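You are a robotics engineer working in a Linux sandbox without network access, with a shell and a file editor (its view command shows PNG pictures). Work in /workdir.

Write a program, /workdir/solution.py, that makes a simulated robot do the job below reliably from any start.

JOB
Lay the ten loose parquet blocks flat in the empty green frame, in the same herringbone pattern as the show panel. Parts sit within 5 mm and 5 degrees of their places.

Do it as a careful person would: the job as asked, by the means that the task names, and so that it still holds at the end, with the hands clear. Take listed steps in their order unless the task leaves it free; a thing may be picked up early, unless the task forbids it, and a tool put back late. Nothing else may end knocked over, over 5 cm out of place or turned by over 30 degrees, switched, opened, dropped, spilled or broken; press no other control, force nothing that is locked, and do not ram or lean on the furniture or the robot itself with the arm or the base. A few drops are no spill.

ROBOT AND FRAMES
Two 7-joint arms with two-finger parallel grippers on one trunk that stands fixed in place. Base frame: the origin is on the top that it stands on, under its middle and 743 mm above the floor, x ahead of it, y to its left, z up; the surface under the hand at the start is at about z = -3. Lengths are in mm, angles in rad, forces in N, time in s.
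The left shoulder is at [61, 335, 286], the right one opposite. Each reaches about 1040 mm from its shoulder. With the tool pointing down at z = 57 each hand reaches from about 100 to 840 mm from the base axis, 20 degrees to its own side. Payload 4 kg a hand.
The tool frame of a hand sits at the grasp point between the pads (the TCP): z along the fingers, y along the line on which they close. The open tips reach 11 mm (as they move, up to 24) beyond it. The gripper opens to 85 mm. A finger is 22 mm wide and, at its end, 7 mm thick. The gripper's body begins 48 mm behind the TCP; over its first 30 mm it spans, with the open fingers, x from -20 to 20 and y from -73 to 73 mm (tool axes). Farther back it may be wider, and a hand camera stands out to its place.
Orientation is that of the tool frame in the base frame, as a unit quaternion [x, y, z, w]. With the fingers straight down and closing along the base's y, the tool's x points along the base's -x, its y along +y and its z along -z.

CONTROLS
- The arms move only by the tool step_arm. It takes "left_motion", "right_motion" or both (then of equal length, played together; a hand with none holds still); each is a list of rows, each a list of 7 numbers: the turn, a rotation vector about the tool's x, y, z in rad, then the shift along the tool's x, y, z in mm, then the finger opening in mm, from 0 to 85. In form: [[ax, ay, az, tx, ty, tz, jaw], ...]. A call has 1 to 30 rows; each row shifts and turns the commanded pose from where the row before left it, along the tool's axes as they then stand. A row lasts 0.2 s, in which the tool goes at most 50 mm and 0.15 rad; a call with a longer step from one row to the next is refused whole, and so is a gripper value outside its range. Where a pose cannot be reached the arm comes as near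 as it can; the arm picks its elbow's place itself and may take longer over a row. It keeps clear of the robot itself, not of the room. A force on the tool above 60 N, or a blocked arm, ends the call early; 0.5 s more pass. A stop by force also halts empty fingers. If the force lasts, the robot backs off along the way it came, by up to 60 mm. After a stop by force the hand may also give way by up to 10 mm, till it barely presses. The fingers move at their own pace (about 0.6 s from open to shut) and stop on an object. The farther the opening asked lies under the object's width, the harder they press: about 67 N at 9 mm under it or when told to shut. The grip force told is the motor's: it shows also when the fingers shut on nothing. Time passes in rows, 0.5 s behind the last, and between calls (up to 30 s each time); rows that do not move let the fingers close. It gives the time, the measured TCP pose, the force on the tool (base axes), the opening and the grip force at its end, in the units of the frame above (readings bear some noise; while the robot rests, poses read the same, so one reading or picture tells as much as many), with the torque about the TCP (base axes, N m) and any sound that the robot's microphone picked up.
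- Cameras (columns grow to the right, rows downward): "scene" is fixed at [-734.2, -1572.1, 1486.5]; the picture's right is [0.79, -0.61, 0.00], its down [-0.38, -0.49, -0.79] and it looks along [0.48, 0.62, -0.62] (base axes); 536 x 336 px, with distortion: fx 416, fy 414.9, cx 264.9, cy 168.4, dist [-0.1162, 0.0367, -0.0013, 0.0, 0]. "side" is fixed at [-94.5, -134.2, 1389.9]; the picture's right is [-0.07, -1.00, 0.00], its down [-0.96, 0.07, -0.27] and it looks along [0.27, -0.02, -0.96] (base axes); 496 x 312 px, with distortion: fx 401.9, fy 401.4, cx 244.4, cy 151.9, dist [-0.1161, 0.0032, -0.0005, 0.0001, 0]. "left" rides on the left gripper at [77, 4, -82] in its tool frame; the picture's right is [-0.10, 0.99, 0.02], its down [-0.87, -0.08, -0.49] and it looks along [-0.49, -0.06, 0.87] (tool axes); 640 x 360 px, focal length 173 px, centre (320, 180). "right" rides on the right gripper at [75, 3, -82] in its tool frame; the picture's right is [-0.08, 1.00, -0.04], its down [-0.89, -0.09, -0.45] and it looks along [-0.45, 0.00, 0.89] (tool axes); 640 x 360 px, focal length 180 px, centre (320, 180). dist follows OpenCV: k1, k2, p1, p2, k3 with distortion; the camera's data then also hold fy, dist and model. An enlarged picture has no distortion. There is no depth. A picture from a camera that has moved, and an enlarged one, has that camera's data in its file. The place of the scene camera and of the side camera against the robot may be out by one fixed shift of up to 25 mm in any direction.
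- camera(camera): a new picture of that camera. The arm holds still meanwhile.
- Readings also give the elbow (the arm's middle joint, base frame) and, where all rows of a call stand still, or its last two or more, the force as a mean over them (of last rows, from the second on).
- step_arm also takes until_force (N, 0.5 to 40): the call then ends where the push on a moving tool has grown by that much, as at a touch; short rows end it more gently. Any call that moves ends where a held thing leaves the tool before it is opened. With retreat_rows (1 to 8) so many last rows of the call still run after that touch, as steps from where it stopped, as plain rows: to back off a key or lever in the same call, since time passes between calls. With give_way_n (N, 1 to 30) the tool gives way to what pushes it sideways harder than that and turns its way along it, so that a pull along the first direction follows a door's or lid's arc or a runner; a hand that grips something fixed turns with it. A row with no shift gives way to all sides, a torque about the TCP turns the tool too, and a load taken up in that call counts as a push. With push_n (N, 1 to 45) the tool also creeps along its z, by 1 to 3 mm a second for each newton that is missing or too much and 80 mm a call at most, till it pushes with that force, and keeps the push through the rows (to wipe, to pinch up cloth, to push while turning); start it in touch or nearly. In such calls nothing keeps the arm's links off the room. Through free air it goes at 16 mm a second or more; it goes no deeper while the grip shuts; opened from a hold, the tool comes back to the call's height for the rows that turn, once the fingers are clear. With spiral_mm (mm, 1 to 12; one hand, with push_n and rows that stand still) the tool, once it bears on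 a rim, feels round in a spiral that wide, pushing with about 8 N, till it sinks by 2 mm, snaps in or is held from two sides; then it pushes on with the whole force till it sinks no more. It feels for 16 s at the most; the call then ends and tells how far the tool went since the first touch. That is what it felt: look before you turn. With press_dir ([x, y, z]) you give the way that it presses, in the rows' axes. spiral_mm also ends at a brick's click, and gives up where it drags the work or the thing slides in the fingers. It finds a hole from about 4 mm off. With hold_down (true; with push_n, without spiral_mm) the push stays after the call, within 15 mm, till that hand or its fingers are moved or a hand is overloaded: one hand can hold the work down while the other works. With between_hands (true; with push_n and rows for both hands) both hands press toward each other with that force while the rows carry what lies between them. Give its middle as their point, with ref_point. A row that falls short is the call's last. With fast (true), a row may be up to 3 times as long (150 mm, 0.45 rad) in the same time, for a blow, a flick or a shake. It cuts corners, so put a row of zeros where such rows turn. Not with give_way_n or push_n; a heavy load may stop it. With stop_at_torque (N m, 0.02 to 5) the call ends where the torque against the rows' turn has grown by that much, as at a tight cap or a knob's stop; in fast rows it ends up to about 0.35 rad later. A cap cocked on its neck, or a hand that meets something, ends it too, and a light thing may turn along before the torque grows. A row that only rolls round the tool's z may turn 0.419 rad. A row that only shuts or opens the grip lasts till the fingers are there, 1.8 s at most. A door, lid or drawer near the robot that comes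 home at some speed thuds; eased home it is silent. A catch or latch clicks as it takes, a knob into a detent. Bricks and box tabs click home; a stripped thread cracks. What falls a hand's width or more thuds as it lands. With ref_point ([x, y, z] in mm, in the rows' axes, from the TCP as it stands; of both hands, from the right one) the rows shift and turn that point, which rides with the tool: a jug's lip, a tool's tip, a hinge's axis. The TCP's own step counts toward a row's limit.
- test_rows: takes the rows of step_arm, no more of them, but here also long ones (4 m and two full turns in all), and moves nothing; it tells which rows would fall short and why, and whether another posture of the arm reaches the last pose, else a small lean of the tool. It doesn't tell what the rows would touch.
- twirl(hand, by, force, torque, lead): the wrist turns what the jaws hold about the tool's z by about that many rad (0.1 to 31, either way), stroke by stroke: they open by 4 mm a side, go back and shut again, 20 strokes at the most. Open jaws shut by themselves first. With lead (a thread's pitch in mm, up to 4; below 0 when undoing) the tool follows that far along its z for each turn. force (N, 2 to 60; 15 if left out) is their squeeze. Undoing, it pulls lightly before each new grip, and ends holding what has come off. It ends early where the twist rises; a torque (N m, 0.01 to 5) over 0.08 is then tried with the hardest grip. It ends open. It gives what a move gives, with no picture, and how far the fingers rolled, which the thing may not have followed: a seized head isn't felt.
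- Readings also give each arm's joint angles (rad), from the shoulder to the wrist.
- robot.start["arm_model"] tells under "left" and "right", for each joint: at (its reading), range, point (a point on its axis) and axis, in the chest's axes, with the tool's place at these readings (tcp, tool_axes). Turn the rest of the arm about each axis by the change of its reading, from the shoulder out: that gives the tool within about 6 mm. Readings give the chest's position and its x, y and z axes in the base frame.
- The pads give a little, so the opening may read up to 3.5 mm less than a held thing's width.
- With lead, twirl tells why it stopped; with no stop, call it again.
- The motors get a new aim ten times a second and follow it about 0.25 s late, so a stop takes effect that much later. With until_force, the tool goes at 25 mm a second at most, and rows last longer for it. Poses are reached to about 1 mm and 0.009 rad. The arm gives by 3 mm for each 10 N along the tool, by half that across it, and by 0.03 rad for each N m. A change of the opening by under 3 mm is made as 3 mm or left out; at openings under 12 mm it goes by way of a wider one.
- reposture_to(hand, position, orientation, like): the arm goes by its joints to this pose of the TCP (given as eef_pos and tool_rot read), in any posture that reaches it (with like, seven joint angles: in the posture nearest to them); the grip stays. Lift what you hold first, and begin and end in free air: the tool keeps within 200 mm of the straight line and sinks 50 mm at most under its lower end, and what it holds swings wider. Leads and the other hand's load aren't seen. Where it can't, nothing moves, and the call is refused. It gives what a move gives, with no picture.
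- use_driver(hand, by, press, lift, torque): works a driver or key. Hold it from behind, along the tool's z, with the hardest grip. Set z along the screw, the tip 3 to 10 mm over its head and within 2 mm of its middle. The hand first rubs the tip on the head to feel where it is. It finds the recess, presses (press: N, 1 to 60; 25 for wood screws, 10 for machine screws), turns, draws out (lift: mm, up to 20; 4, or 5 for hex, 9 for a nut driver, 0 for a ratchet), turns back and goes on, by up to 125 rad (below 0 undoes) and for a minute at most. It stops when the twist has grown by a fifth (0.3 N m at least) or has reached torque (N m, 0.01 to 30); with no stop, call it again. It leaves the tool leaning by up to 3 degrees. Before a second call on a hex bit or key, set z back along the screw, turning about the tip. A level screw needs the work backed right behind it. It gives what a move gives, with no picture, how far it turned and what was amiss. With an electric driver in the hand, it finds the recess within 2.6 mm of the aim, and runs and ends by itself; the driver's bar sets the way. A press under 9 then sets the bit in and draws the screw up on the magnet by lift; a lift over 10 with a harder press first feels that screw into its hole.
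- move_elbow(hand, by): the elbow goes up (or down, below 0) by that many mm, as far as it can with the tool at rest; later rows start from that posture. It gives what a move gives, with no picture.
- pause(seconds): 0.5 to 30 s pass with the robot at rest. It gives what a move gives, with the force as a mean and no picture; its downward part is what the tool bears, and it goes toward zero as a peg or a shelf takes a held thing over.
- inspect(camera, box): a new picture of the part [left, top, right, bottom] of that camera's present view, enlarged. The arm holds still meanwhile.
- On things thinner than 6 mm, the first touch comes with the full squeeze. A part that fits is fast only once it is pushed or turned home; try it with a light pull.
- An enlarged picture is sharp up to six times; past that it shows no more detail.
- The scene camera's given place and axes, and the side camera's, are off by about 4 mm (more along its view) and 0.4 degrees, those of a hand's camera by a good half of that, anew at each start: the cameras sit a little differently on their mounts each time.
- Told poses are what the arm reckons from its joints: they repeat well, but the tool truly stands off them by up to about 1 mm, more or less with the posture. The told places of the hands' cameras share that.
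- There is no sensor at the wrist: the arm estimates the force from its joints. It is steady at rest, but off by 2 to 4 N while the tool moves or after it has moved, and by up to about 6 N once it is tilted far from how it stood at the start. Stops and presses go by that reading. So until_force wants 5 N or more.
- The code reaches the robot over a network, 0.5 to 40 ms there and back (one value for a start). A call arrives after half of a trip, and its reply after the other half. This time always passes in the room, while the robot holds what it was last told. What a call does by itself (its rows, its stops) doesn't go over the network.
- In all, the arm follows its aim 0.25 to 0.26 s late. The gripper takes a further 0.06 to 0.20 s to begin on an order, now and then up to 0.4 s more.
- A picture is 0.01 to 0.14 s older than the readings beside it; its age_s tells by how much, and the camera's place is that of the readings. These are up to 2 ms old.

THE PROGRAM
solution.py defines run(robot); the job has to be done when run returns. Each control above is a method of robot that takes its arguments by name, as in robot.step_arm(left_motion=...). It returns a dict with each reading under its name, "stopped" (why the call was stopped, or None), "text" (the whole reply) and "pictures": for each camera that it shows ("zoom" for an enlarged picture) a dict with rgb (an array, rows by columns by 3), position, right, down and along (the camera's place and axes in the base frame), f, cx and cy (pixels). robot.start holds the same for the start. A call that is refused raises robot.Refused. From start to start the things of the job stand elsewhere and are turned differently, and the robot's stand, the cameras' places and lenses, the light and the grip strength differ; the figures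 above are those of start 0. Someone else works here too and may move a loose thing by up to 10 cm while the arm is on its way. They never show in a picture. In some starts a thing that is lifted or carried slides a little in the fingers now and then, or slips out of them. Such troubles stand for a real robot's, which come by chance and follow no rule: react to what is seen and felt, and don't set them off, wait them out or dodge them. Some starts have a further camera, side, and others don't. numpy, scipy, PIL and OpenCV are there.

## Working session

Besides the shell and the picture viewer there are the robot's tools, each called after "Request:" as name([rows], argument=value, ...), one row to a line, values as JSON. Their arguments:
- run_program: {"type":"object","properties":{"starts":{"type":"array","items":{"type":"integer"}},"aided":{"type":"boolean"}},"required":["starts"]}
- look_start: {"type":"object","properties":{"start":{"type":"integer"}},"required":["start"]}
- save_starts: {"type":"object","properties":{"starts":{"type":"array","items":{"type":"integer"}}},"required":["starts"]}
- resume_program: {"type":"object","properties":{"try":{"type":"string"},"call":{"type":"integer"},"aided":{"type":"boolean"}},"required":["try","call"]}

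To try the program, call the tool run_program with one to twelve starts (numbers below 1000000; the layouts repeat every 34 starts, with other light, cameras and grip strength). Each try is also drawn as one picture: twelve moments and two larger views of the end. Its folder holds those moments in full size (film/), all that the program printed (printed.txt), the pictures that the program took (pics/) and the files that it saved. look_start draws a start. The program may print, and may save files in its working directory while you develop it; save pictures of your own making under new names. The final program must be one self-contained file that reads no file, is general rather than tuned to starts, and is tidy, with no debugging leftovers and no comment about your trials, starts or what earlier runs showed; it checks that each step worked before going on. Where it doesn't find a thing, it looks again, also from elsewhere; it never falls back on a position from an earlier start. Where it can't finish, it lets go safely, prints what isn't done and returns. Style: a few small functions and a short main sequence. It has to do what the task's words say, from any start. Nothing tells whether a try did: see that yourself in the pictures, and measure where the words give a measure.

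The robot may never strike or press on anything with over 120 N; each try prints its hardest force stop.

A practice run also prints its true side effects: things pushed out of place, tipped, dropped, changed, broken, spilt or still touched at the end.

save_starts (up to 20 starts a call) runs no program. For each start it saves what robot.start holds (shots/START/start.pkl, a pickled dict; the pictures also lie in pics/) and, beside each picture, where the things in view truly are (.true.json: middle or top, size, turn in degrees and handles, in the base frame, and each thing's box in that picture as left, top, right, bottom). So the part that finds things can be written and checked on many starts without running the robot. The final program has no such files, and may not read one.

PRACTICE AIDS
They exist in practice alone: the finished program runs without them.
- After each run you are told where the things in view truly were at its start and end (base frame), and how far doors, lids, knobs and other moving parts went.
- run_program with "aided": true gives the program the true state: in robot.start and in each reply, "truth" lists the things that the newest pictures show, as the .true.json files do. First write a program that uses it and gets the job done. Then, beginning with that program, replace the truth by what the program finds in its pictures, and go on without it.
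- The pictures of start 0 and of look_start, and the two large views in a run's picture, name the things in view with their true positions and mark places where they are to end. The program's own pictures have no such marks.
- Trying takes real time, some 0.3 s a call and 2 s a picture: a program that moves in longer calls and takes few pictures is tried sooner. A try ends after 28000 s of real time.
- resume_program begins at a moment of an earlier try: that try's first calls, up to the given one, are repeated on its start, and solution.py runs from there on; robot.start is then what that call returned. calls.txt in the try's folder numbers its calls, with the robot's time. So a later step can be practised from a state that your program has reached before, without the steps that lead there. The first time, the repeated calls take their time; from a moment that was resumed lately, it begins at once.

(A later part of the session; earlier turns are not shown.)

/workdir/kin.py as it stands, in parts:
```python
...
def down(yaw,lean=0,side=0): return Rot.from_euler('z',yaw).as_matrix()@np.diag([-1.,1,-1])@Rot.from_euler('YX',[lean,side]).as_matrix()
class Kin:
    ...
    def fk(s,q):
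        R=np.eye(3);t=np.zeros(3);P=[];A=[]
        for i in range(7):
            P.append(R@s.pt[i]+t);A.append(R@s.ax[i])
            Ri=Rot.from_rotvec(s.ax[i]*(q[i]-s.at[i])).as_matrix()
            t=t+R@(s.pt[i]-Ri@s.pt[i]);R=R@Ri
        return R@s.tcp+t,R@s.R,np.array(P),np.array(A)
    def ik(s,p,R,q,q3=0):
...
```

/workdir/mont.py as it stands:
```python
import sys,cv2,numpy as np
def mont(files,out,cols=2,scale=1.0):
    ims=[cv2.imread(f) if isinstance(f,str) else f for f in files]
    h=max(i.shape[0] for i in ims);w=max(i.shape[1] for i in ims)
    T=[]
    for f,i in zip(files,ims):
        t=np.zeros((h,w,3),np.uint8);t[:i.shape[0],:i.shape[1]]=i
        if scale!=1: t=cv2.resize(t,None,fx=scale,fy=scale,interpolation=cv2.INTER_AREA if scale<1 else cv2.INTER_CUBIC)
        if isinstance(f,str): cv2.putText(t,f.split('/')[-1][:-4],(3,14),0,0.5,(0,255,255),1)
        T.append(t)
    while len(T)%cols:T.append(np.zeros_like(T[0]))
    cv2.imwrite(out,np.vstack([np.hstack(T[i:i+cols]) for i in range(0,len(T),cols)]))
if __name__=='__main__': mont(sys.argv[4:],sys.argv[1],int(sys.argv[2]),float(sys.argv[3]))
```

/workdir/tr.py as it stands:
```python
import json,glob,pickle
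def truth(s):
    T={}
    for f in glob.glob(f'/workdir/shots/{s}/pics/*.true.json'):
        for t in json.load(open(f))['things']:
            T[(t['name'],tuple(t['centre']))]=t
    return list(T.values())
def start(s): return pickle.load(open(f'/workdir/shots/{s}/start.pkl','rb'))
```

View /workdir/v/m.png

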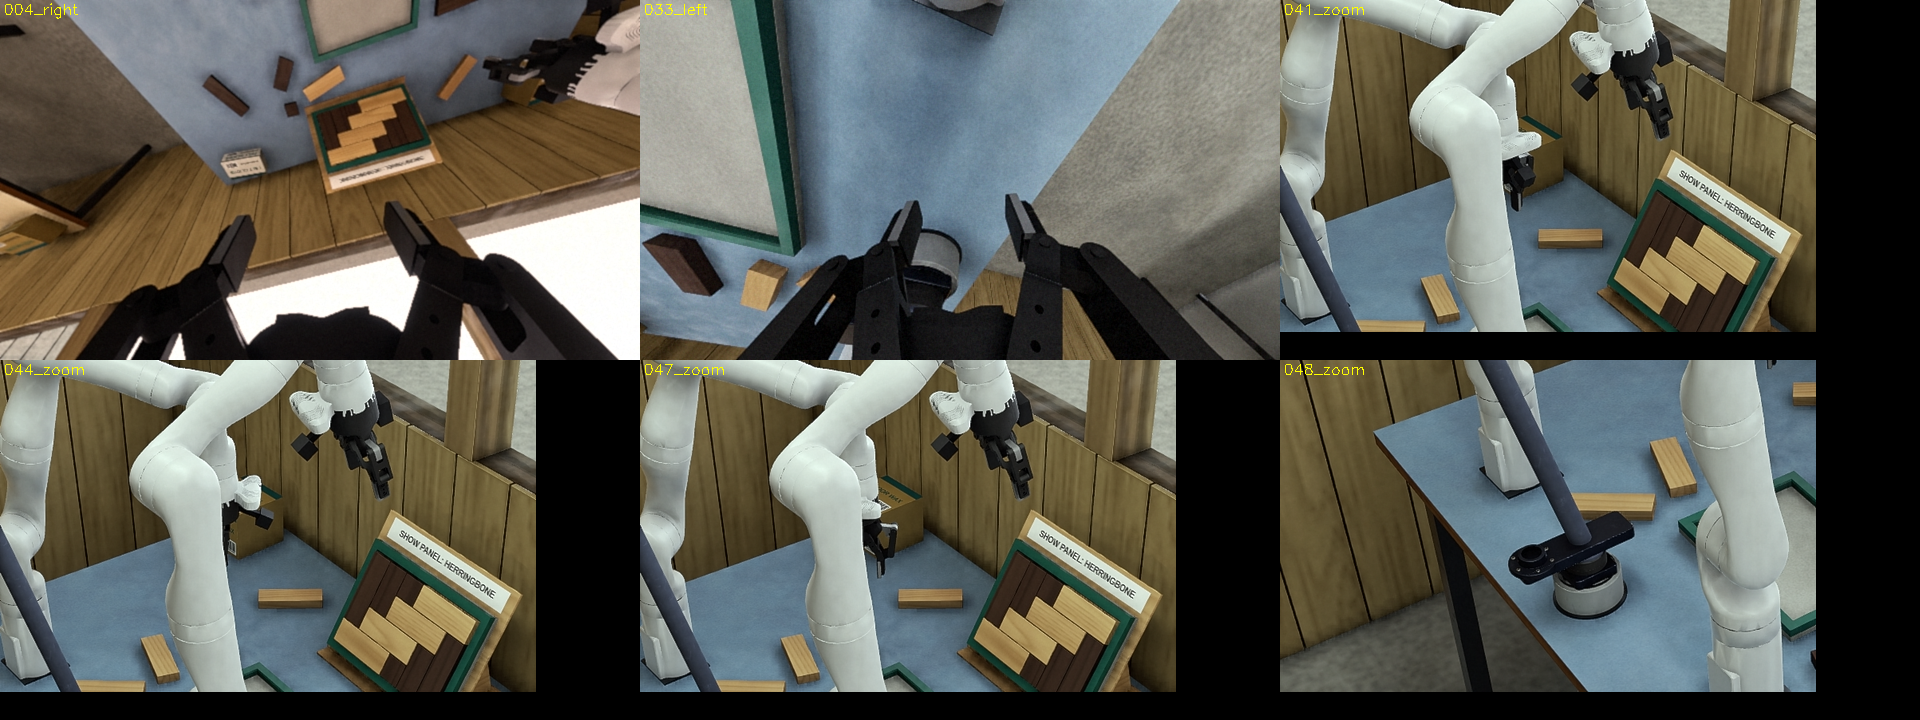

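```bash
cd /workdir; cat > t1.py <<'E'
from kin import *
from tr import *
np.set_printoptions(precision=2,suppress=True,linewidth=200)
L=pickle.load(open('runs/004_start0/log.pkl','rb'));K=Kin(start(0),'left')
for i in range(3,8):
    a,b=L[i-1][1],L[i][1]
    q=np.array(a['left_joint angles']);p0,R0=K.fk(q)[:2];p1,R1=K.fk(b['left_joint angles'])[:2]
    rv=Rot.from_matrix(R0.T@R1).as_rotvec()
    for t in np.linspace(0,1,60):
        for it in range(2):
            p,R,P,A=K.fk(q)
            e=np.r_[(p0+(p1-p0)*t-p)/400,Rot.from_matrix(R0@Rot.from_rotvec(rv*t).as_matrix()@R.T).as_rotvec()]
            J=np.vstack([np.cross(A,p-P).T/400,A.T]);q=q+J.T@np.linalg.solve(J@J.T+1e-4*np.eye(6),e)
    print(q,np.array(b['left_joint angles']))
for h in('left','right'):
    K=Kin(start(0),h);print(*K.fk(np.zeros(7)),sep='\n')
K=Kin(start(5),h);print(*K.fk(np.zeros(7)),sep='\n')
print([ (start(s)['chest position'][2],start(s)['pictures']['left']['f'],start(s)['pictures']['right']['f'], 'dist' in start(s)['pictures']['left']) for s in range(40)])
for s in range(12):
    st=start(s);p=st['pictures']['left'];R=Rot.from_quat(st['left_tool_rot']).as_matrix()
    print(R.T@(p['position']-st['left_eef_pos']),R.T@p['along'],R.T@p['right'],p['rgb'].shape,st['left_joint angles'],st['right_joint angles'])
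E
python3 t1.py
```

```text
[ 1.06  0.66 -0.    1.64  0.    0.84  0.58] [ 1.05  0.66 -0.01  1.64  0.01  0.84  0.57]
[ 0.1   0.44  0.41  2.14 -0.29  0.62  0.66] [ 0.11  0.44  0.41  2.14 -0.29  0.62  0.66]
[ 1.55  0.77  0.81  1.66 -0.64  0.99 -1.88] [ 1.56  0.78  0.83  1.67 -0.66  1.   -1.86]
[ 0.39  0.31  0.49  2.37 -0.3   0.51  0.48] [-0.14  0.31 -0.17  2.35  0.11  0.49  0.02]
[ 0.58  0.83 -0.83  1.61  0.7   1.02  1.21] [ 0.58  0.84 -0.84  1.61  0.7   1.02  1.21]
[  59.98  328.84 1330.23]
[[-1. -0. -0.]
 [ 0. -1.  0.]
 [-0.  0.  1.]]
[[  60.    330.1   157.3 ]
 [  59.97  335.48  285.6 ]
 [  59.97  341.89  495.99]
 [  60.06  335.49  706.39]
 [  60.06  329.19  914.78]
 [  60.    328.96 1020.73]
 [  60.    328.8  1188.23]]
[[ 0.  0. -1.]
 [ 0.  1.  0.]
 [ 0.  0.  1.]
 [ 0.  1. -0.]
 [-0.  0.  1.]
 [ 0.  1. -0.]
 [-0.  0.  1.]]
[  60.07 -328.48 1330.27]
[[-1.  0. -0.]
 [-0. -1. -0.]
 [-0. -0.  1.]]
[[  60.   -329.9   157.3 ]
 [  60.   -335.26  285.6 ]
 [  59.99 -341.64  496.01]
 [  59.97 -335.2   706.42]
 [  60.   -328.84  914.87]
 [  59.99 -328.68 1020.77]
 [  60.03 -328.48 1188.17]]
[[ 0.  0.  1.]
 [-0.  1.  0.]
 [ 0. -0. -1.]
 [-0.  1. -0.]
 [ 0. -0. -1.]
 [-0.  1. -0.]
 [ 0.  0. -1.]]
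[  59.87 -328.58 1330.5 ]
[[-1.  0. -0.]
 [-0. -1. -0.]
 [-0. -0.  1.]]
[[  60.   -329.9   157.5 ]
 [  59.96 -335.24  285.8 ]
 [  59.99 -341.65  496.22]
 [  59.93 -335.3   706.6 ]
 [  59.94 -328.94  915.05]
 [  59.91 -328.78 1021.  ]
 [  59.93 -328.57 1188.4 ]]
[[ 0.  0.  1.]
 [-0.  1.  0.]
 [ 0.  0. -1.]
 [-0.  1.  0.]
 [ 0.  0. -1.]
 [-0.  1. -0.]
 [ 0.  0. -1.]]
[(285.6, 172.6, 180.4, False), (285.8, 170.4, 174.7, False), (285.8, 166.2, 151.2, False), (285.9, 186.5, 178.1, False), (285.7, 188.8, 177.9, False), (285.8, 180.2, 152.7, False), (285.7, 150.0, 154.1, False), (285.7, 189.3, 174.1, False), (285.8, 190.2, 177.5, False), (285.8, 178.0, 172.7, False), (285.7, 165.7, 153.4, False), (285.8, 166.1, 168.7, False), (285.7, 164.4, 165.6, False), (285.8, 177.7, 186.7, False), (286.0, 156.2, 183.1, False), (285.8, 155.7, 158.1, False), (285.7, 181.2, 153.3, False), (285.7, 163.1, 172.0, False), (285.9, 174.0, 155.4, False), (285.5, 180.5, 161.9, False), (285.7, 175.4, 151.0, False), (285.7, 177.7, 174.8, False), (285.8, 162.2, 152.9, False), (285.7, 173.7, 161.2, False), (285.7, 173.3, 155.5, False), (285.9, 173.9, 171.8, False), (285.8, 154.2, 171.4, False), (285.8, 174.2, 182.9, False), (285.6, 173.5, 174.5, False), (285.8, 168.6, 152.0, False), (285.8, 165.4, 162.5, False), (285.9, 180.9, 153.2, False), (285.8, 156.2, 177.6, False), (286.0, 182.3, 188.3, False), (286.0, 166.2, 170.8, False), (285.7, 169.9, 154.3, False), (285.6, 166.5, 186.2, False), (285.8, 173.5, 162.0, False), (285.7, 157.1, 162.3, False), (285.8, 151.5, 183.3, False)]
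[ 76.7   4.4 -82.3] [-0.49 -0.06  0.87] [-0.1   0.99  0.02] (360, 640, 3) [0.173, 0.433, -0.555, 1.47, 0.232, 1.306, 2.393] [-0.639, 0.668, -1.347, 1.63, 0.663, 1.384, 2.349]
[ 81.3  -4.8 -80.3] [-0.47  0.03  0.88] [-0.02  1.   -0.04] (360, 640, 3) [0.162, 0.438, -0.557, 1.513, 0.237, 1.258, 2.391] [-0.716, 0.562, -1.384, 1.503, 0.552, 1.527, 2.478]
[ 77.32  -2.03 -85.85] [-0.38  0.06  0.92] [-0.04  1.   -0.08] (360, 640, 3) [-0.293, 0.492, -0.822, 1.527, 0.37, 1.281, 2.567] [-0.33, 0.309, -0.944, 1.564, 0.251, 1.396, 2.508]
[ 79.77   5.57 -85.83] [-0.48 -0.03  0.88] [0.05 1.   0.06] (360, 640, 3) [0.124, 0.384, -0.557, 1.48, 0.204, 1.339, 2.447] [-0.302, 0.515, -0.84, 1.557, 0.398, 1.248, 2.541]
[ 76.4  -4.5 -82.9] [-0.42  0.03  0.91] [-0.04  1.   -0.05] (360, 640, 3) [-0.168, 0.44, 0.522, 1.546, -0.229, 1.216, -2.414] [0.826, 0.672, 0.019, 1.061, -0.012, 1.408, 2.334]
[ 76.8   -0.09 -82.3 ] [-0.49 -0.07  0.87] [0.02 1.   0.09] (360, 640, 3) [-0.405, 0.497, 0.347, 1.442, -0.173, 1.232, -2.37] [0.911, 0.48, 0.037, 1.377, -0.016, 1.285, 2.267]
[ 76.76   3.04 -81.35] [-0.42 -0.06  0.9 ] [-0.06  1.    0.04] (360, 640, 3) [-0.262, 0.204, -0.702, 1.672, 0.136, 1.314, 2.681] [0.017, 0.393, -0.634, 1.625, 0.246, 1.204, 2.438]
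[ 74.64   0.8  -79.35] [-0.5  -0.01  0.87] [-0.07  1.   -0.03] (360, 640, 3) [-0.464, 0.433, -0.965, 1.468, 0.358, 1.424, 2.634] [0.113, 0.417, -0.565, 1.578, 0.234, 1.215, 2.419]
[ 82.7   -2.13 -84.4 ] [-0.47  0.02  0.88] [ 0.05  1.   -0.  ] (360, 640, 3) [-0.017, 0.108, 0.583, 1.646, -0.061, 1.403, -2.536] [0.93, 0.456, 0.058, 1.196, -0.023, 1.487, 2.264]
[ 77.83   2.23 -83.46] [-0.39 -0.06  0.92] [-0.02  1.    0.06] (360, 640, 3) [-0.175, 0.534, -0.728, 1.525, 0.368, 1.22, 2.532] [-0.164, 0.375, -0.822, 1.62, 0.284, 1.271, 2.433]
[ 83.     1.57 -85.7 ] [-0.39  0.    0.92] [0.08 1.   0.03] (360, 640, 3) [0.012, 0.033, -0.178, 1.775, 0.007, 1.333, 2.95] [0.11, 0.401, -0.583, 1.508, 0.225, 1.299, 2.426]
[ 82.    4.6 -81.2] [-0.37 -0.    0.93] [0.09 1.   0.04] (360, 640, 3) [0.276, 0.377, -0.38, 1.408, 0.14, 1.384, 2.484] [0.257, 0.672, 0.984, 1.353, -0.553, 1.403, -2.429]
```

```bash
cd /workdir; python3 mont.py v/m.png 4 0.6 $(for s in 1 3 5 8 10 12 14 16 21 23 24 27 28 29 33 35; do echo shots/$s/pics/000_left.png; done)
```

```text
(no output)
```

View /workdir/v/m.png

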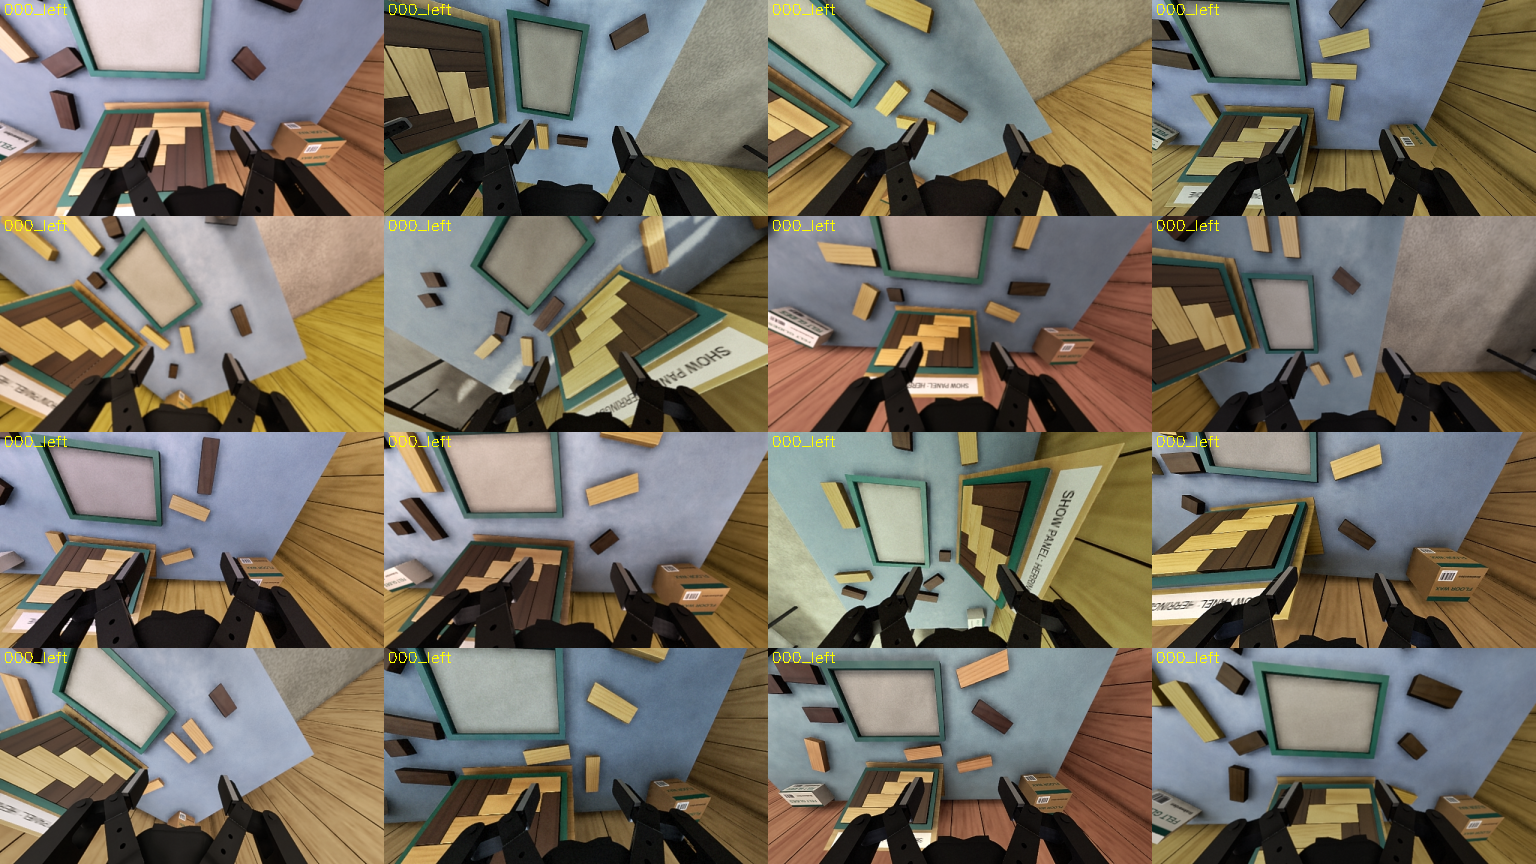

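```bash
cd /workdir
cp kin.py solution.py; cat >> solution.py <<'E'
def run(robot):
    r=robot.start; H=('left','right');K={h:Kin(r,h) for h in H};log=[]
    r=robot.step_arm(**{h+'_motion':[[0,0,0,0,0,-(370-r[h+'_eef_pos'][2])/4,85]]*4 for h in H})
    for h,y in zip(H,(170,-170)):
        q0=r[h+'_joint angles'];sg=np.sign(q0[6])
        q,e=K[h].ik(np.array([340,y,400.]),down(0),q0)
        for i,q7 in enumerate((2.1*sg,0,-2.1*sg)):
            q[6]=q7;p,R=K[h].fk(q)[:2]
            if i==0: r=robot.reposture_to(hand=h,position=p.tolist(),orientation=Rot.from_matrix(R).as_quat().tolist(),like=q.tolist())
            else: r=robot.step_arm(**{h+'_motion':[[0,0,float(-sg*(1 if h=='left' else -1)*.35),0,0,0,85]]*6})
            print(h,r['time'],r['stopped'],r[h+'_joint angles'])
            log.append((h,r,robot.camera(camera=h)['pictures'][h]))
    pickle.dump(log,open('log.pkl','wb'))
    print('\n'*3000)
E
```

```text
(no output)
```

Request:
run_program(starts=[3,4,5,10,12,14,16,21,24,27,28,33], aided=true)

```text
start 3: the program ran to its end; ended at 17 s after 13 calls; force stops 0; side effects: none; picture: runs/005_start3/film.png
truly, at the start (base frame, mm): long smoked oak block middle [186.0, 282.0, 3.0], turned -106.0 degrees; long oak block middle [115.0, -14.0, 3.0], turned 105.0 degrees; long oak block middle [733.0, -34.0, 3.0], turned 178.0 degrees; short smoked oak block middle [327.0, 241.0, 3.0], turned 121.0 degrees; long oak block middle [741.0, -100.0, 3.0], turned 179.0 degrees; square smoked oak block middle [199.0, 124.0, 3.0], turned 166.0 degrees; square smoked oak block middle [228.0, -221.0, 3.0], turned -30.0 degrees; short smoked oak block middle [225.0, 17.0, 3.0], turned -22.0 degrees; long oak block middle [781.0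, -218.0, 3.0], turned 87.0 degrees; long smoked oak block middle [742.0, 98.0, 3.0], turned -93.0 degrees; show panel middle [472.0, -267.0, 132.0], turned 169.0 degrees; parquet frame middle [455.0, 7.0, 5.0], turned 173.0 degrees
truly, at the end (base frame, mm): long smoked oak block middle [186.0, 282.0, 3.0], turned -106.0 degrees; long oak block middle [115.0, -14.0, 3.0], turned 105.0 degrees; long oak block middle [733.0, -34.0, 3.0], turned 178.0 degrees; short smoked oak block middle [327.0, 241.0, 3.0], turned 121.0 degrees; long oak block middle [741.0, -100.0, 3.0], turned 179.0 degrees; square smoked oak block middle [199.0, 124.0, 3.0], turned 166.0 degrees; square smoked oak block middle [228.0, -221.0, 3.0], turned -30.0 degrees; short smoked oak block middle [225.0, 17.0, 3.0], turned -22.0 degrees; long oak block middle [781.0, -218.0, 3.0], turned 87.0 degrees; long smoked oak block middle [742.0, 98.0, 3.0], turned -93.0 degrees; show panel middle [472.0, -267.0, 132.0], turned 169.0 degrees; parquet frame middle [455.0, 7.0, 5.0], turned 173.0 degrees

start 4: the program ran to its end; ended at 18 s after 13 calls; force stops 0; side effects: none; picture: runs/005_start4/film.png
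truly, at the start (base frame, mm): long smoked oak block middle [244.0, 583.0, 5.0], turned 110.0 degrees; long oak block middle [4.0, 453.0, 5.0], turned 45.0 degrees; long oak block middle [142.0, 560.0, 5.0], turned -61.0 degrees; short smoked oak block middle [237.0, -39.0, 5.0], turned -96.0 degrees; long oak block middle [153.0, -118.0, 5.0], turned -82.0 degrees; square smoked oak block middle [355.0, 46.0, 5.0], turned -50.0 degrees; square smoked oak block middle [90.0, 100.0, 5.0], turned -73.0 degrees; short smoked oak block middle [550.0, -67.0, 5.0], turned -48.0 degrees; long oak block middle [385.0, 610.0, 5.0], turned -111.0 degrees; long smoked oak block middle [421.0, -104.0, 5.0], turned 82.0 degrees; show panel middle [579.0, 271.0, 133.0], turned -91.0 degrees; parquet frame middle [277.0, 254.0, 7.0], turned -84.0 degrees; wax carton middle [578.0, 884.0, 58.0], turned -80.0 degrees
truly, at the end (base frame, mm): long smoked oak block middle [244.0, 583.0, 5.0], turned 110.0 degrees; long oak block middle [4.0, 453.0, 5.0], turned 45.0 degrees; long oak block middle [142.0, 560.0, 5.0], turned -61.0 degrees; short smoked oak block middle [237.0, -39.0, 5.0], turned -96.0 degrees; long oak block middle [153.0, -118.0, 5.0], turned -82.0 degrees; square smoked oak block middle [355.0, 46.0, 5.0], turned -50.0 degrees; square smoked oak block middle [90.0, 100.0, 5.0], turned -73.0 degrees; short smoked oak block middle [550.0, -67.0, 5.0], turned -48.0 degrees; long oak block middle [385.0, 610.0, 5.0], turned -111.0 degrees; long smoked oak block middle [421.0, -104.0, 5.0], turned 82.0 degrees; show panel middle [579.0, 271.0, 133.0], turned -91.0 degrees; parquet frame middle [277.0, 254.0, 7.0], turned -84.0 degrees

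start 5: the program ran to its end; ended at 17 s after 13 calls; force stops 0; side effects: none; picture: runs/005_start5/film.png
truly, at the start (base frame, mm): long smoked oak block middle [220.0, -65.0, 2.0], turned -154.0 degrees; long oak block middle [301.0, -211.0, 2.0], turned -17.0 degrees; long oak block middle [304.0, 448.0, 2.0], turned 69.0 degrees; short smoked oak block middle [139.0, 46.0, 2.0], turned 84.0 degrees; long oak block middle [545.0, 356.0, 2.0], turned 134.0 degrees; square smoked oak block middle [100.0, -116.0, 2.0], turned -178.0 degrees; square smoked oak block middle [341.0, -67.0, 2.0], turned -113.0 degrees; short smoked oak block middle [-57.0, 94.0, 2.0], turned 54.0 degrees; long oak block middle [650.0, 424.0, 2.0], turned -100.0 degrees; long smoked oak block middle [561.0, 547.0, 2.0], turned -122.0 degrees; parquet frame middle [380.0, 180.0, 4.0], turned -139.0 degrees; show panel middle [601.0, -72.0, 132.0], turned -139.0 degrees
truly, at the end (base frame, mm): long smoked oak block middle [220.0, -65.0, 2.0], turned -154.0 degrees; long oak block middle [301.0, -211.0, 2.0], turned -17.0 degrees; long oak block middle [304.0, 448.0, 2.0], turned 69.0 degrees; short smoked oak block middle [139.0, 46.0, 2.0], turned 84.0 degrees; long oak block middle [545.0, 356.0, 2.0], turned 134.0 degrees; square smoked oak block middle [100.0, -116.0, 2.0], turned -178.0 degrees; square smoked oak block middle [341.0, -67.0, 2.0], turned -113.0 degrees; short smoked oak block middle [-57.0, 94.0, 2.0], turned 54.0 degrees; long oak block middle [650.0, 424.0, 2.0], turned -100.0 degrees; long smoked oak block middle [561.0, 547.0, 2.0], turned -122.0 degrees; show panel middle [601.0, -72.0, 132.0], turned -139.0 degrees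; parquet frame middle [380.0, 180.0, 4.0], turned -139.0 degrees

start 10: the program ran to its end; ended at 18 s after 13 calls; force stops 0; side effects: none; picture: runs/005_start10/film.png
truly, at the start (base frame, mm): long smoked oak block middle [427.0, 483.0, 3.0], turned -146.0 degrees; long oak block middle [547.0, 105.0, 3.0], turned 50.0 degrees; long oak block middle [546.0, 257.0, 3.0], turned -166.0 degrees; short smoked oak block middle [52.0, 154.0, 3.0], turned 108.0 degrees; long oak block middle [167.0, -118.0, 3.0], turned 38.0 degrees; square smoked oak block middle [151.0, -7.0, 3.0], turned -73.0 degrees; square smoked oak block middle [317.0, -109.0, 3.0], turned -52.0 degrees; short smoked oak block middle [757.0, 192.0, 3.0], turned -5.0 degrees; long oak block middle [199.0, -297.0, 3.0], turned 47.0 degrees; long smoked oak block middle [-33.0, -138.0, 3.0], turned -152.0 degrees; show panel middle [531.0, -148.0, 132.0], turned -137.0 degrees; parquet frame middle [321.0, 116.0, 5.0], turned -139.0 degrees
truly, at the end (base frame, mm): long smoked oak block middle [427.0, 483.0, 3.0], turned -146.0 degrees; long oak block middle [547.0, 105.0, 3.0], turned 50.0 degrees; long oak block middle [546.0, 257.0, 3.0], turned -166.0 degrees; short smoked oak block middle [52.0, 154.0, 3.0], turned 108.0 degrees; long oak block middle [167.0, -118.0, 3.0], turned 38.0 degrees; square smoked oak block middle [151.0, -7.0, 3.0], turned -73.0 degrees; square smoked oak block middle [317.0, -109.0, 3.0], turned -52.0 degrees; short smoked oak block middle [757.0, 192.0, 3.0], turned -5.0 degrees; long oak block middle [199.0, -297.0, 3.0], turned 47.0 degrees; long smoked oak block middle [-33.0, -138.0, 3.0], turned -152.0 degrees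; show panel middle [531.0, -148.0, 132.0], turned -137.0 degrees; parquet frame middle [321.0, 116.0, 5.0], turned -139.0 degrees

start 12: the program ran to its end; ended at 20 s after 13 calls; force stops 0; side effects: none; picture: runs/005_start12/film.png
truly, at the start (base frame, mm): long smoked oak block middle [554.0, -134.0, 10.0], turned -45.0 degrees; long oak block middle [723.0, -264.0, 10.0], turned -12.0 degrees; long oak block middle [362.0, 239.0, 10.0], turned 21.0 degrees; short smoked oak block middle [128.0, 42.0, 10.0], turned -80.0 degrees; long oak block middle [222.0, 109.0, 10.0], turned -54.0 degrees; square smoked oak block middle [392.0, -529.0, 10.0], turned -3.0 degrees; square smoked oak block middle [460.0, -588.0, 10.0], turned -85.0 degrees; short smoked oak block middle [578.0, -331.0, 10.0], turned 150.0 degrees; long oak block middle [684.0, -440.0, 10.0], turned 125.0 degrees; long smoked oak block middle [68.0, -162.0, 10.0], turned 83.0 degrees; show panel middle [608.0, 60.0, 143.0], turned -51.0 degrees; parquet frame middle [349.0, -152.0, 13.0], turned -51.0 degrees
truly, at the end (base frame, mm): long smoked oak block middle [554.0, -134.0, 10.0], turned -45.0 degrees; long oak block middle [723.0, -264.0, 10.0], turned -12.0 degrees; long oak block middle [362.0, 239.0, 10.0], turned 21.0 degrees; short smoked oak block middle [128.0, 42.0, 10.0], turned -80.0 degrees; long oak block middle [222.0, 109.0, 10.0], turned -54.0 degrees; square smoked oak block middle [392.0, -529.0, 10.0], turned -3.0 degrees; square smoked oak block middle [460.0, -588.0, 10.0], turned -85.0 degrees; short smoked oak block middle [578.0, -331.0, 10.0], turned 150.0 degrees; long oak block middle [684.0, -440.0, 10.0], turned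 125.0 degrees; long smoked oak block middle [68.0, -162.0, 10.0], turned 83.0 degrees; parquet frame middle [349.0, -152.0, 13.0], turned -51.0 degrees; show panel middle [608.0, 60.0, 143.0], turned -51.0 degrees

start 14: the program ran to its end; ended at 24 s after 13 calls; force stops 0; side effects: none; picture: runs/005_start14/film.png
truly, at the start (base frame, mm): long smoked oak block middle [231.0, -256.0, 8.0], turned 124.0 degrees; long oak block middle [517.0, 497.0, 8.0], turned -109.0 degrees; long oak block middle [333.0, -53.0, 8.0], turned -92.0 degrees; short smoked oak block middle [158.0, -83.0, 8.0], turned 94.0 degrees; long oak block middle [215.0, 512.0, 8.0], turned 174.0 degrees; square smoked oak block middle [-23.0, -129.0, 8.0], turned 46.0 degrees; square smoked oak block middle [456.0, 55.0, 8.0], turned 88.0 degrees; short smoked oak block middle [79.0, 461.0, 8.0], turned -139.0 degrees; long oak block middle [490.0, -70.0, 8.0], turned -37.0 degrees; long smoked oak block middle [416.0, 580.0, 8.0], turned 90.0 degrees; show panel middle [610.0, 205.0, 127.0], turned -93.0 degrees; parquet frame middle [275.0, 220.0, 10.0], turned -93.0 degrees
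truly, at the end (base frame, mm): long smoked oak block middle [231.0, -256.0, 8.0], turned 124.0 degrees; long oak block middle [517.0, 497.0, 8.0], turned -109.0 degrees; long oak block middle [333.0, -53.0, 8.0], turned -92.0 degrees; short smoked oak block middle [158.0, -83.0, 8.0], turned 94.0 degrees; long oak block middle [215.0, 512.0, 8.0], turned 174.0 degrees; square smoked oak block middle [-23.0, -129.0, 8.0], turned 46.0 degrees; square smoked oak block middle [456.0, 55.0, 8.0], turned 88.0 degrees; short smoked oak block middle [79.0, 461.0, 8.0], turned -139.0 degrees; long oak block middle [490.0, -70.0, 8.0], turned -37.0 degrees; long smoked oak block middle [416.0, 580.0, 8.0], turned 90.0 degrees; show panel middle [610.0, 205.0, 127.0], turned -93.0 degrees; parquet frame middle [275.0, 220.0, 10.0], turned -93.0 degrees

start 16: the program ran to its end; ended at 19 s after 13 calls; force stops 0; side effects: none; picture: runs/005_start16/film.png
truly, at the start (base frame, mm): long smoked oak block middle [183.0, -219.0, 5.0], turned 120.0 degrees; long oak block middle [776.0, 83.0, 5.0], turned -161.0 degrees; long oak block middle [210.0, 50.0, 5.0], turned -3.0 degrees; short smoked oak block middle [351.0, 214.0, 5.0], turned 50.0 degrees; long oak block middle [729.0, 246.0, 5.0], turned 20.0 degrees; square smoked oak block middle [113.0, 159.0, 5.0], turned 9.0 degrees; square smoked oak block middle [92.0, 17.0, 5.0], turned -22.0 degrees; short smoked oak block middle [651.0, -284.0, 5.0], turned 80.0 degrees; long oak block middle [195.0, -34.0, 5.0], turned 174.0 degrees; long smoked oak block middle [769.0, -37.0, 5.0], turned 136.0 degrees; show panel middle [440.0, -251.0, 121.0], turned 176.0 degrees; parquet frame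 middle [480.0, -14.0, 7.0], turned 177.0 degrees
truly, at the end (base frame, mm): long smoked oak block middle [183.0, -219.0, 5.0], turned 120.0 degrees; long oak block middle [776.0, 83.0, 5.0], turned -161.0 degrees; long oak block middle [210.0, 50.0, 5.0], turned -3.0 degrees; short smoked oak block middle [351.0, 214.0, 5.0], turned 50.0 degrees; long oak block middle [729.0, 246.0, 5.0], turned 20.0 degrees; square smoked oak block middle [113.0, 159.0, 5.0], turned 9.0 degrees; square smoked oak block middle [92.0, 17.0, 5.0], turned -22.0 degrees; short smoked oak block middle [651.0, -284.0, 5.0], turned 80.0 degrees; long oak block middle [195.0, -34.0, 5.0], turned 174.0 degrees; long smoked oak block middle [769.0, -37.0, 5.0], turned 136.0 degrees; show panel middle [440.0, -251.0, 121.0], turned 176.0 degrees; parquet frame middle [480.0, -14.0, 7.0], turned 177.0 degrees

start 21: the program ran to its end; ended at 16 s after 13 calls; force stops 0; side effects: none; picture: runs/005_start21/film.png
truly, at the start (base frame, mm): long smoked oak block middle [147.0, -139.0, 10.0], turned 79.0 degrees; long oak block middle [152.0, 466.0, 10.0], turned 92.0 degrees; long oak block middle [619.0, 11.0, 10.0], turned 171.0 degrees; short smoked oak block middle [405.0, -69.0, 10.0], turned 127.0 degrees; long oak block middle [453.0, 546.0, 10.0], turned -111.0 degrees; square smoked oak block middle [257.0, -94.0, 10.0], turned 74.0 degrees; square smoked oak block middle [93.0, 56.0, 10.0], turned -123.0 degrees; short smoked oak block middle [255.0, 46.0, 10.0], turned -93.0 degrees; long oak block middle [670.0, 492.0, 10.0], turned -72.0 degrees; long smoked oak block middle [335.0, 598.0, 10.0], turned -4.0 degrees; parquet frame middle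 [394.0, 293.0, 12.0], turned -95.0 degrees; show panel middle [687.0, 216.0, 128.0], turned -98.0 degrees
truly, at the end (base frame, mm): long smoked oak block middle [147.0, -139.0, 10.0], turned 79.0 degrees; long oak block middle [152.0, 466.0, 10.0], turned 92.0 degrees; long oak block middle [619.0, 11.0, 10.0], turned 171.0 degrees; short smoked oak block middle [405.0, -69.0, 10.0], turned 127.0 degrees; long oak block middle [453.0, 546.0, 10.0], turned -111.0 degrees; square smoked oak block middle [257.0, -94.0, 10.0], turned 74.0 degrees; square smoked oak block middle [93.0, 56.0, 10.0], turned -123.0 degrees; short smoked oak block middle [255.0, 46.0, 10.0], turned -93.0 degrees; long oak block middle [670.0, 492.0, 10.0], turned -72.0 degrees; long smoked oak block middle [335.0, 598.0, 10.0], turned -4.0 degrees; parquet frame middle [394.0, 293.0, 12.0], turned -95.0 degrees; show panel middle [687.0, 216.0, 128.0], turned -98.0 degrees

start 24: the program ran to its end; ended at 20 s after 13 calls; force stops 0; side effects: none; picture: runs/005_start24/film.png
truly, at the start (base frame, mm): long smoked oak block middle [826.0, 5.0, 2.0], turned 74.0 degrees; long oak block middle [33.0, -101.0, 2.0], turned 4.0 degrees; long oak block middle [373.0, -206.0, 2.0], turned 1.0 degrees; short smoked oak block middle [788.0, -338.0, 2.0], turned 59.0 degrees; long oak block middle [684.0, -295.0, 2.0], turned 93.0 degrees; square smoked oak block middle [722.0, -63.0, 2.0], turned -40.0 degrees; square smoked oak block middle [582.0, 134.0, 2.0], turned 85.0 degrees; short smoked oak block middle [730.0, 67.0, 2.0], turned -53.0 degrees; long oak block middle [180.0, 222.0, 2.0], turned 8.0 degrees; long smoked oak block middle [142.0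, 50.0, 2.0], turned -9.0 degrees; show panel middle [460.0, 291.0, 121.0], turned -3.0 degrees; parquet frame middle [457.0, -40.0, 4.0], turned -5.0 degrees
truly, at the end (base frame, mm): long smoked oak block middle [826.0, 5.0, 2.0], turned 74.0 degrees; long oak block middle [33.0, -101.0, 2.0], turned 4.0 degrees; long oak block middle [373.0, -206.0, 2.0], turned 1.0 degrees; short smoked oak block middle [788.0, -338.0, 2.0], turned 59.0 degrees; long oak block middle [684.0, -295.0, 2.0], turned 93.0 degrees; square smoked oak block middle [722.0, -63.0, 2.0], turned -40.0 degrees; square smoked oak block middle [582.0, 134.0, 2.0], turned 85.0 degrees; short smoked oak block middle [730.0, 67.0, 2.0], turned -53.0 degrees; long oak block middle [180.0, 222.0, 2.0], turned 8.0 degrees; long smoked oak block middle [142.0, 50.0, 2.0], turned -9.0 degrees; show panel middle [460.0, 291.0, 121.0], turned -3.0 degrees; parquet frame middle [457.0, -40.0, 4.0], turned -5.0 degrees

start 27: the program ran to its end; ended at 19 s after 13 calls; force stops 0; side effects: none; picture: runs/005_start27/film.png
truly, at the start (base frame, mm): long smoked oak block middle [231.0, 36.0, 4.0], turned 101.0 degrees; long oak block middle [278.0, -509.0, 4.0], turned -1.0 degrees; long oak block middle [113.0, 2.0, 4.0], turned 65.0 degrees; short smoked oak block middle [409.0, -508.0, 4.0], turned 98.0 degrees; long oak block middle [369.0, -15.0, 4.0], turned -69.0 degrees; square smoked oak block middle [526.0, -538.0, 4.0], turned 153.0 degrees; square smoked oak block middle [133.0, -693.0, 4.0], turned 120.0 degrees; short smoked oak block middle [64.0, -575.0, 4.0], turned 40.0 degrees; long oak block middle [423.0, -673.0, 4.0], turned -88.0 degrees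; long smoked oak block middle [582.0, 17.0, 4.0], turned -120.0 degrees; show panel middle [603.0, -299.0, 128.0], turned -80.0 degrees; parquet frame middle [315.0, -282.0, 6.0], turned -90.0 degrees; wax carton middle [677.0, 315.0, 57.0], turned -86.0 degrees
truly, at the end (base frame, mm): long smoked oak block middle [231.0, 36.0, 4.0], turned 101.0 degrees; long oak block middle [278.0, -509.0, 4.0], turned -1.0 degrees; long oak block middle [113.0, 2.0, 4.0], turned 65.0 degrees; short smoked oak block middle [409.0, -508.0, 4.0], turned 98.0 degrees; long oak block middle [369.0, -15.0, 4.0], turned -69.0 degrees; square smoked oak block middle [526.0, -538.0, 4.0], turned 153.0 degrees; square smoked oak block middle [133.0, -693.0, 4.0], turned 120.0 degrees; short smoked oak block middle [64.0, -575.0, 4.0], turned 40.0 degrees; long oak block middle [423.0, -673.0, 4.0], turned -88.0 degrees; long smoked oak block middle [582.0, 17.0, 4.0], turned -120.0 degrees; show panel middle [603.0, -299.0, 128.0], turned -80.0 degrees; parquet frame middle [315.0, -282.0, 6.0], turned -90.0 degrees

start 28: the program ran to its end; ended at 17 s after 13 calls; force stops 0; side effects: none; picture: runs/005_start28/film.png
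truly, at the start (base frame, mm): long smoked oak block middle [207.0, -72.0, 1.0], turned 51.0 degrees; long oak block middle [376.0, -138.0, 1.0], turned -13.0 degrees; long oak block middle [450.0, 474.0, 1.0], turned -137.0 degrees; short smoked oak block middle [321.0, 543.0, 1.0], turned -133.0 degrees; long oak block middle [505.0, 409.0, 1.0], turned -134.0 degrees; square smoked oak block middle [-14.0, 131.0, 1.0], turned -167.0 degrees; square smoked oak block middle [242.0, -269.0, 1.0], turned -134.0 degrees; short smoked oak block middle [181.0, 18.0, 1.0], turned -129.0 degrees; long oak block middle [734.0, 259.0, 1.0], turned -57.0 degrees; long smoked oak block middle [102.0, -114.0, 1.0], turned 110.0 degrees; show panel middle [574.0, 57.0, 125.0], turned -134.0 degrees; parquet frame middle [353.0, 191.0, 3.0], turned -129.0 degrees
truly, at the end (base frame, mm): long smoked oak block middle [207.0, -72.0, 1.0], turned 51.0 degrees; long oak block middle [376.0, -138.0, 1.0], turned -13.0 degrees; long oak block middle [450.0, 474.0, 1.0], turned -137.0 degrees; short smoked oak block middle [321.0, 543.0, 1.0], turned -133.0 degrees; long oak block middle [505.0, 409.0, 1.0], turned -134.0 degrees; square smoked oak block middle [-14.0, 131.0, 1.0], turned -167.0 degrees; square smoked oak block middle [242.0, -269.0, 1.0], turned -134.0 degrees; short smoked oak block middle [181.0, 18.0, 1.0], turned -129.0 degrees; long oak block middle [734.0, 259.0, 1.0], turned -57.0 degrees; long smoked oak block middle [102.0, -114.0, 1.0], turned 110.0 degrees; show panel middle [574.0, 57.0, 125.0], turned -134.0 degrees; parquet frame middle [353.0, 191.0, 3.0], turned -129.0 degrees

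start 33: the program ran to its end; ended at 17 s after 13 calls; force stops 0; side effects: none; picture: runs/005_start33/film.png
truly, at the start (base frame, mm): long smoked oak block middle [145.0, -64.0, 9.0], turned 115.0 degrees; long oak block middle [537.0, 575.0, 9.0], turned -75.0 degrees; long oak block middle [203.0, 577.0, 9.0], turned -72.0 degrees; short smoked oak block middle [212.0, 24.0, 9.0], turned -94.0 degrees; long oak block middle [493.0, -88.0, 9.0], turned -21.0 degrees; square smoked oak block middle [240.0, -77.0, 9.0], turned -178.0 degrees; square smoked oak block middle [40.0, 127.0, 9.0], turned 87.0 degrees; short smoked oak block middle [331.0, 27.0, 9.0], turned -92.0 degrees; long oak block middle [478.0, 359.0, 9.0], turned -82.0 degrees; long smoked oak block middle [341.0, 628.0, 9.0], turned -121.0 degrees; parquet frame middle [305.0, 280.0, 11.0], turned -90.0 degrees; show panel middle [634.0, 260.0, 126.0], turned -92.0 degrees
truly, at the end (base frame, mm): long smoked oak block middle [145.0, -64.0, 9.0], turned 115.0 degrees; long oak block middle [537.0, 575.0, 9.0], turned -75.0 degrees; long oak block middle [203.0, 577.0, 9.0], turned -72.0 degrees; short smoked oak block middle [212.0, 24.0, 9.0], turned -94.0 degrees; long oak block middle [493.0, -88.0, 9.0], turned -21.0 degrees; square smoked oak block middle [240.0, -77.0, 9.0], turned -178.0 degrees; square smoked oak block middle [40.0, 127.0, 9.0], turned 87.0 degrees; short smoked oak block middle [331.0, 27.0, 9.0], turned -92.0 degrees; long oak block middle [478.0, 359.0, 9.0], turned -82.0 degrees; long smoked oak block middle [341.0, 628.0, 9.0], turned -121.0 degrees; show panel middle [634.0, 260.0, 126.0], turned -92.0 degrees; parquet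 frame middle [305.0, 280.0, 11.0], turned -90.0 degrees
```

```bash
cd /workdir; head -6 runs/005_start3/printed.txt; python3 mont.py v/m.png 3 0.8 $(for s in 12 14 10; do ls runs/005_start$s/pics/*.png | grep -v /000; done)
```

```text
left 3.5 None [0.429, 0.019, -0.082, 1.541, -0.002, 1.578, 2.1]
left 6.2 None [0.442, 0.024, -0.073, 1.538, 0.0, 1.581, -0.002]
left 8.9 None [0.454, 0.019, -0.061, 1.541, -0.002, 1.58, -2.103]
right 11.8 None [0.466, 0.019, -0.049, 1.539, -0.002, 1.581, 2.101]
right 14.6 None [0.475, 0.019, -0.042, 1.543, 0.002, 1.578, -0.007]
right 17.4 None [0.482, 0.019, -0.033, 1.543, -0.002, 1.578, -2.098]
```

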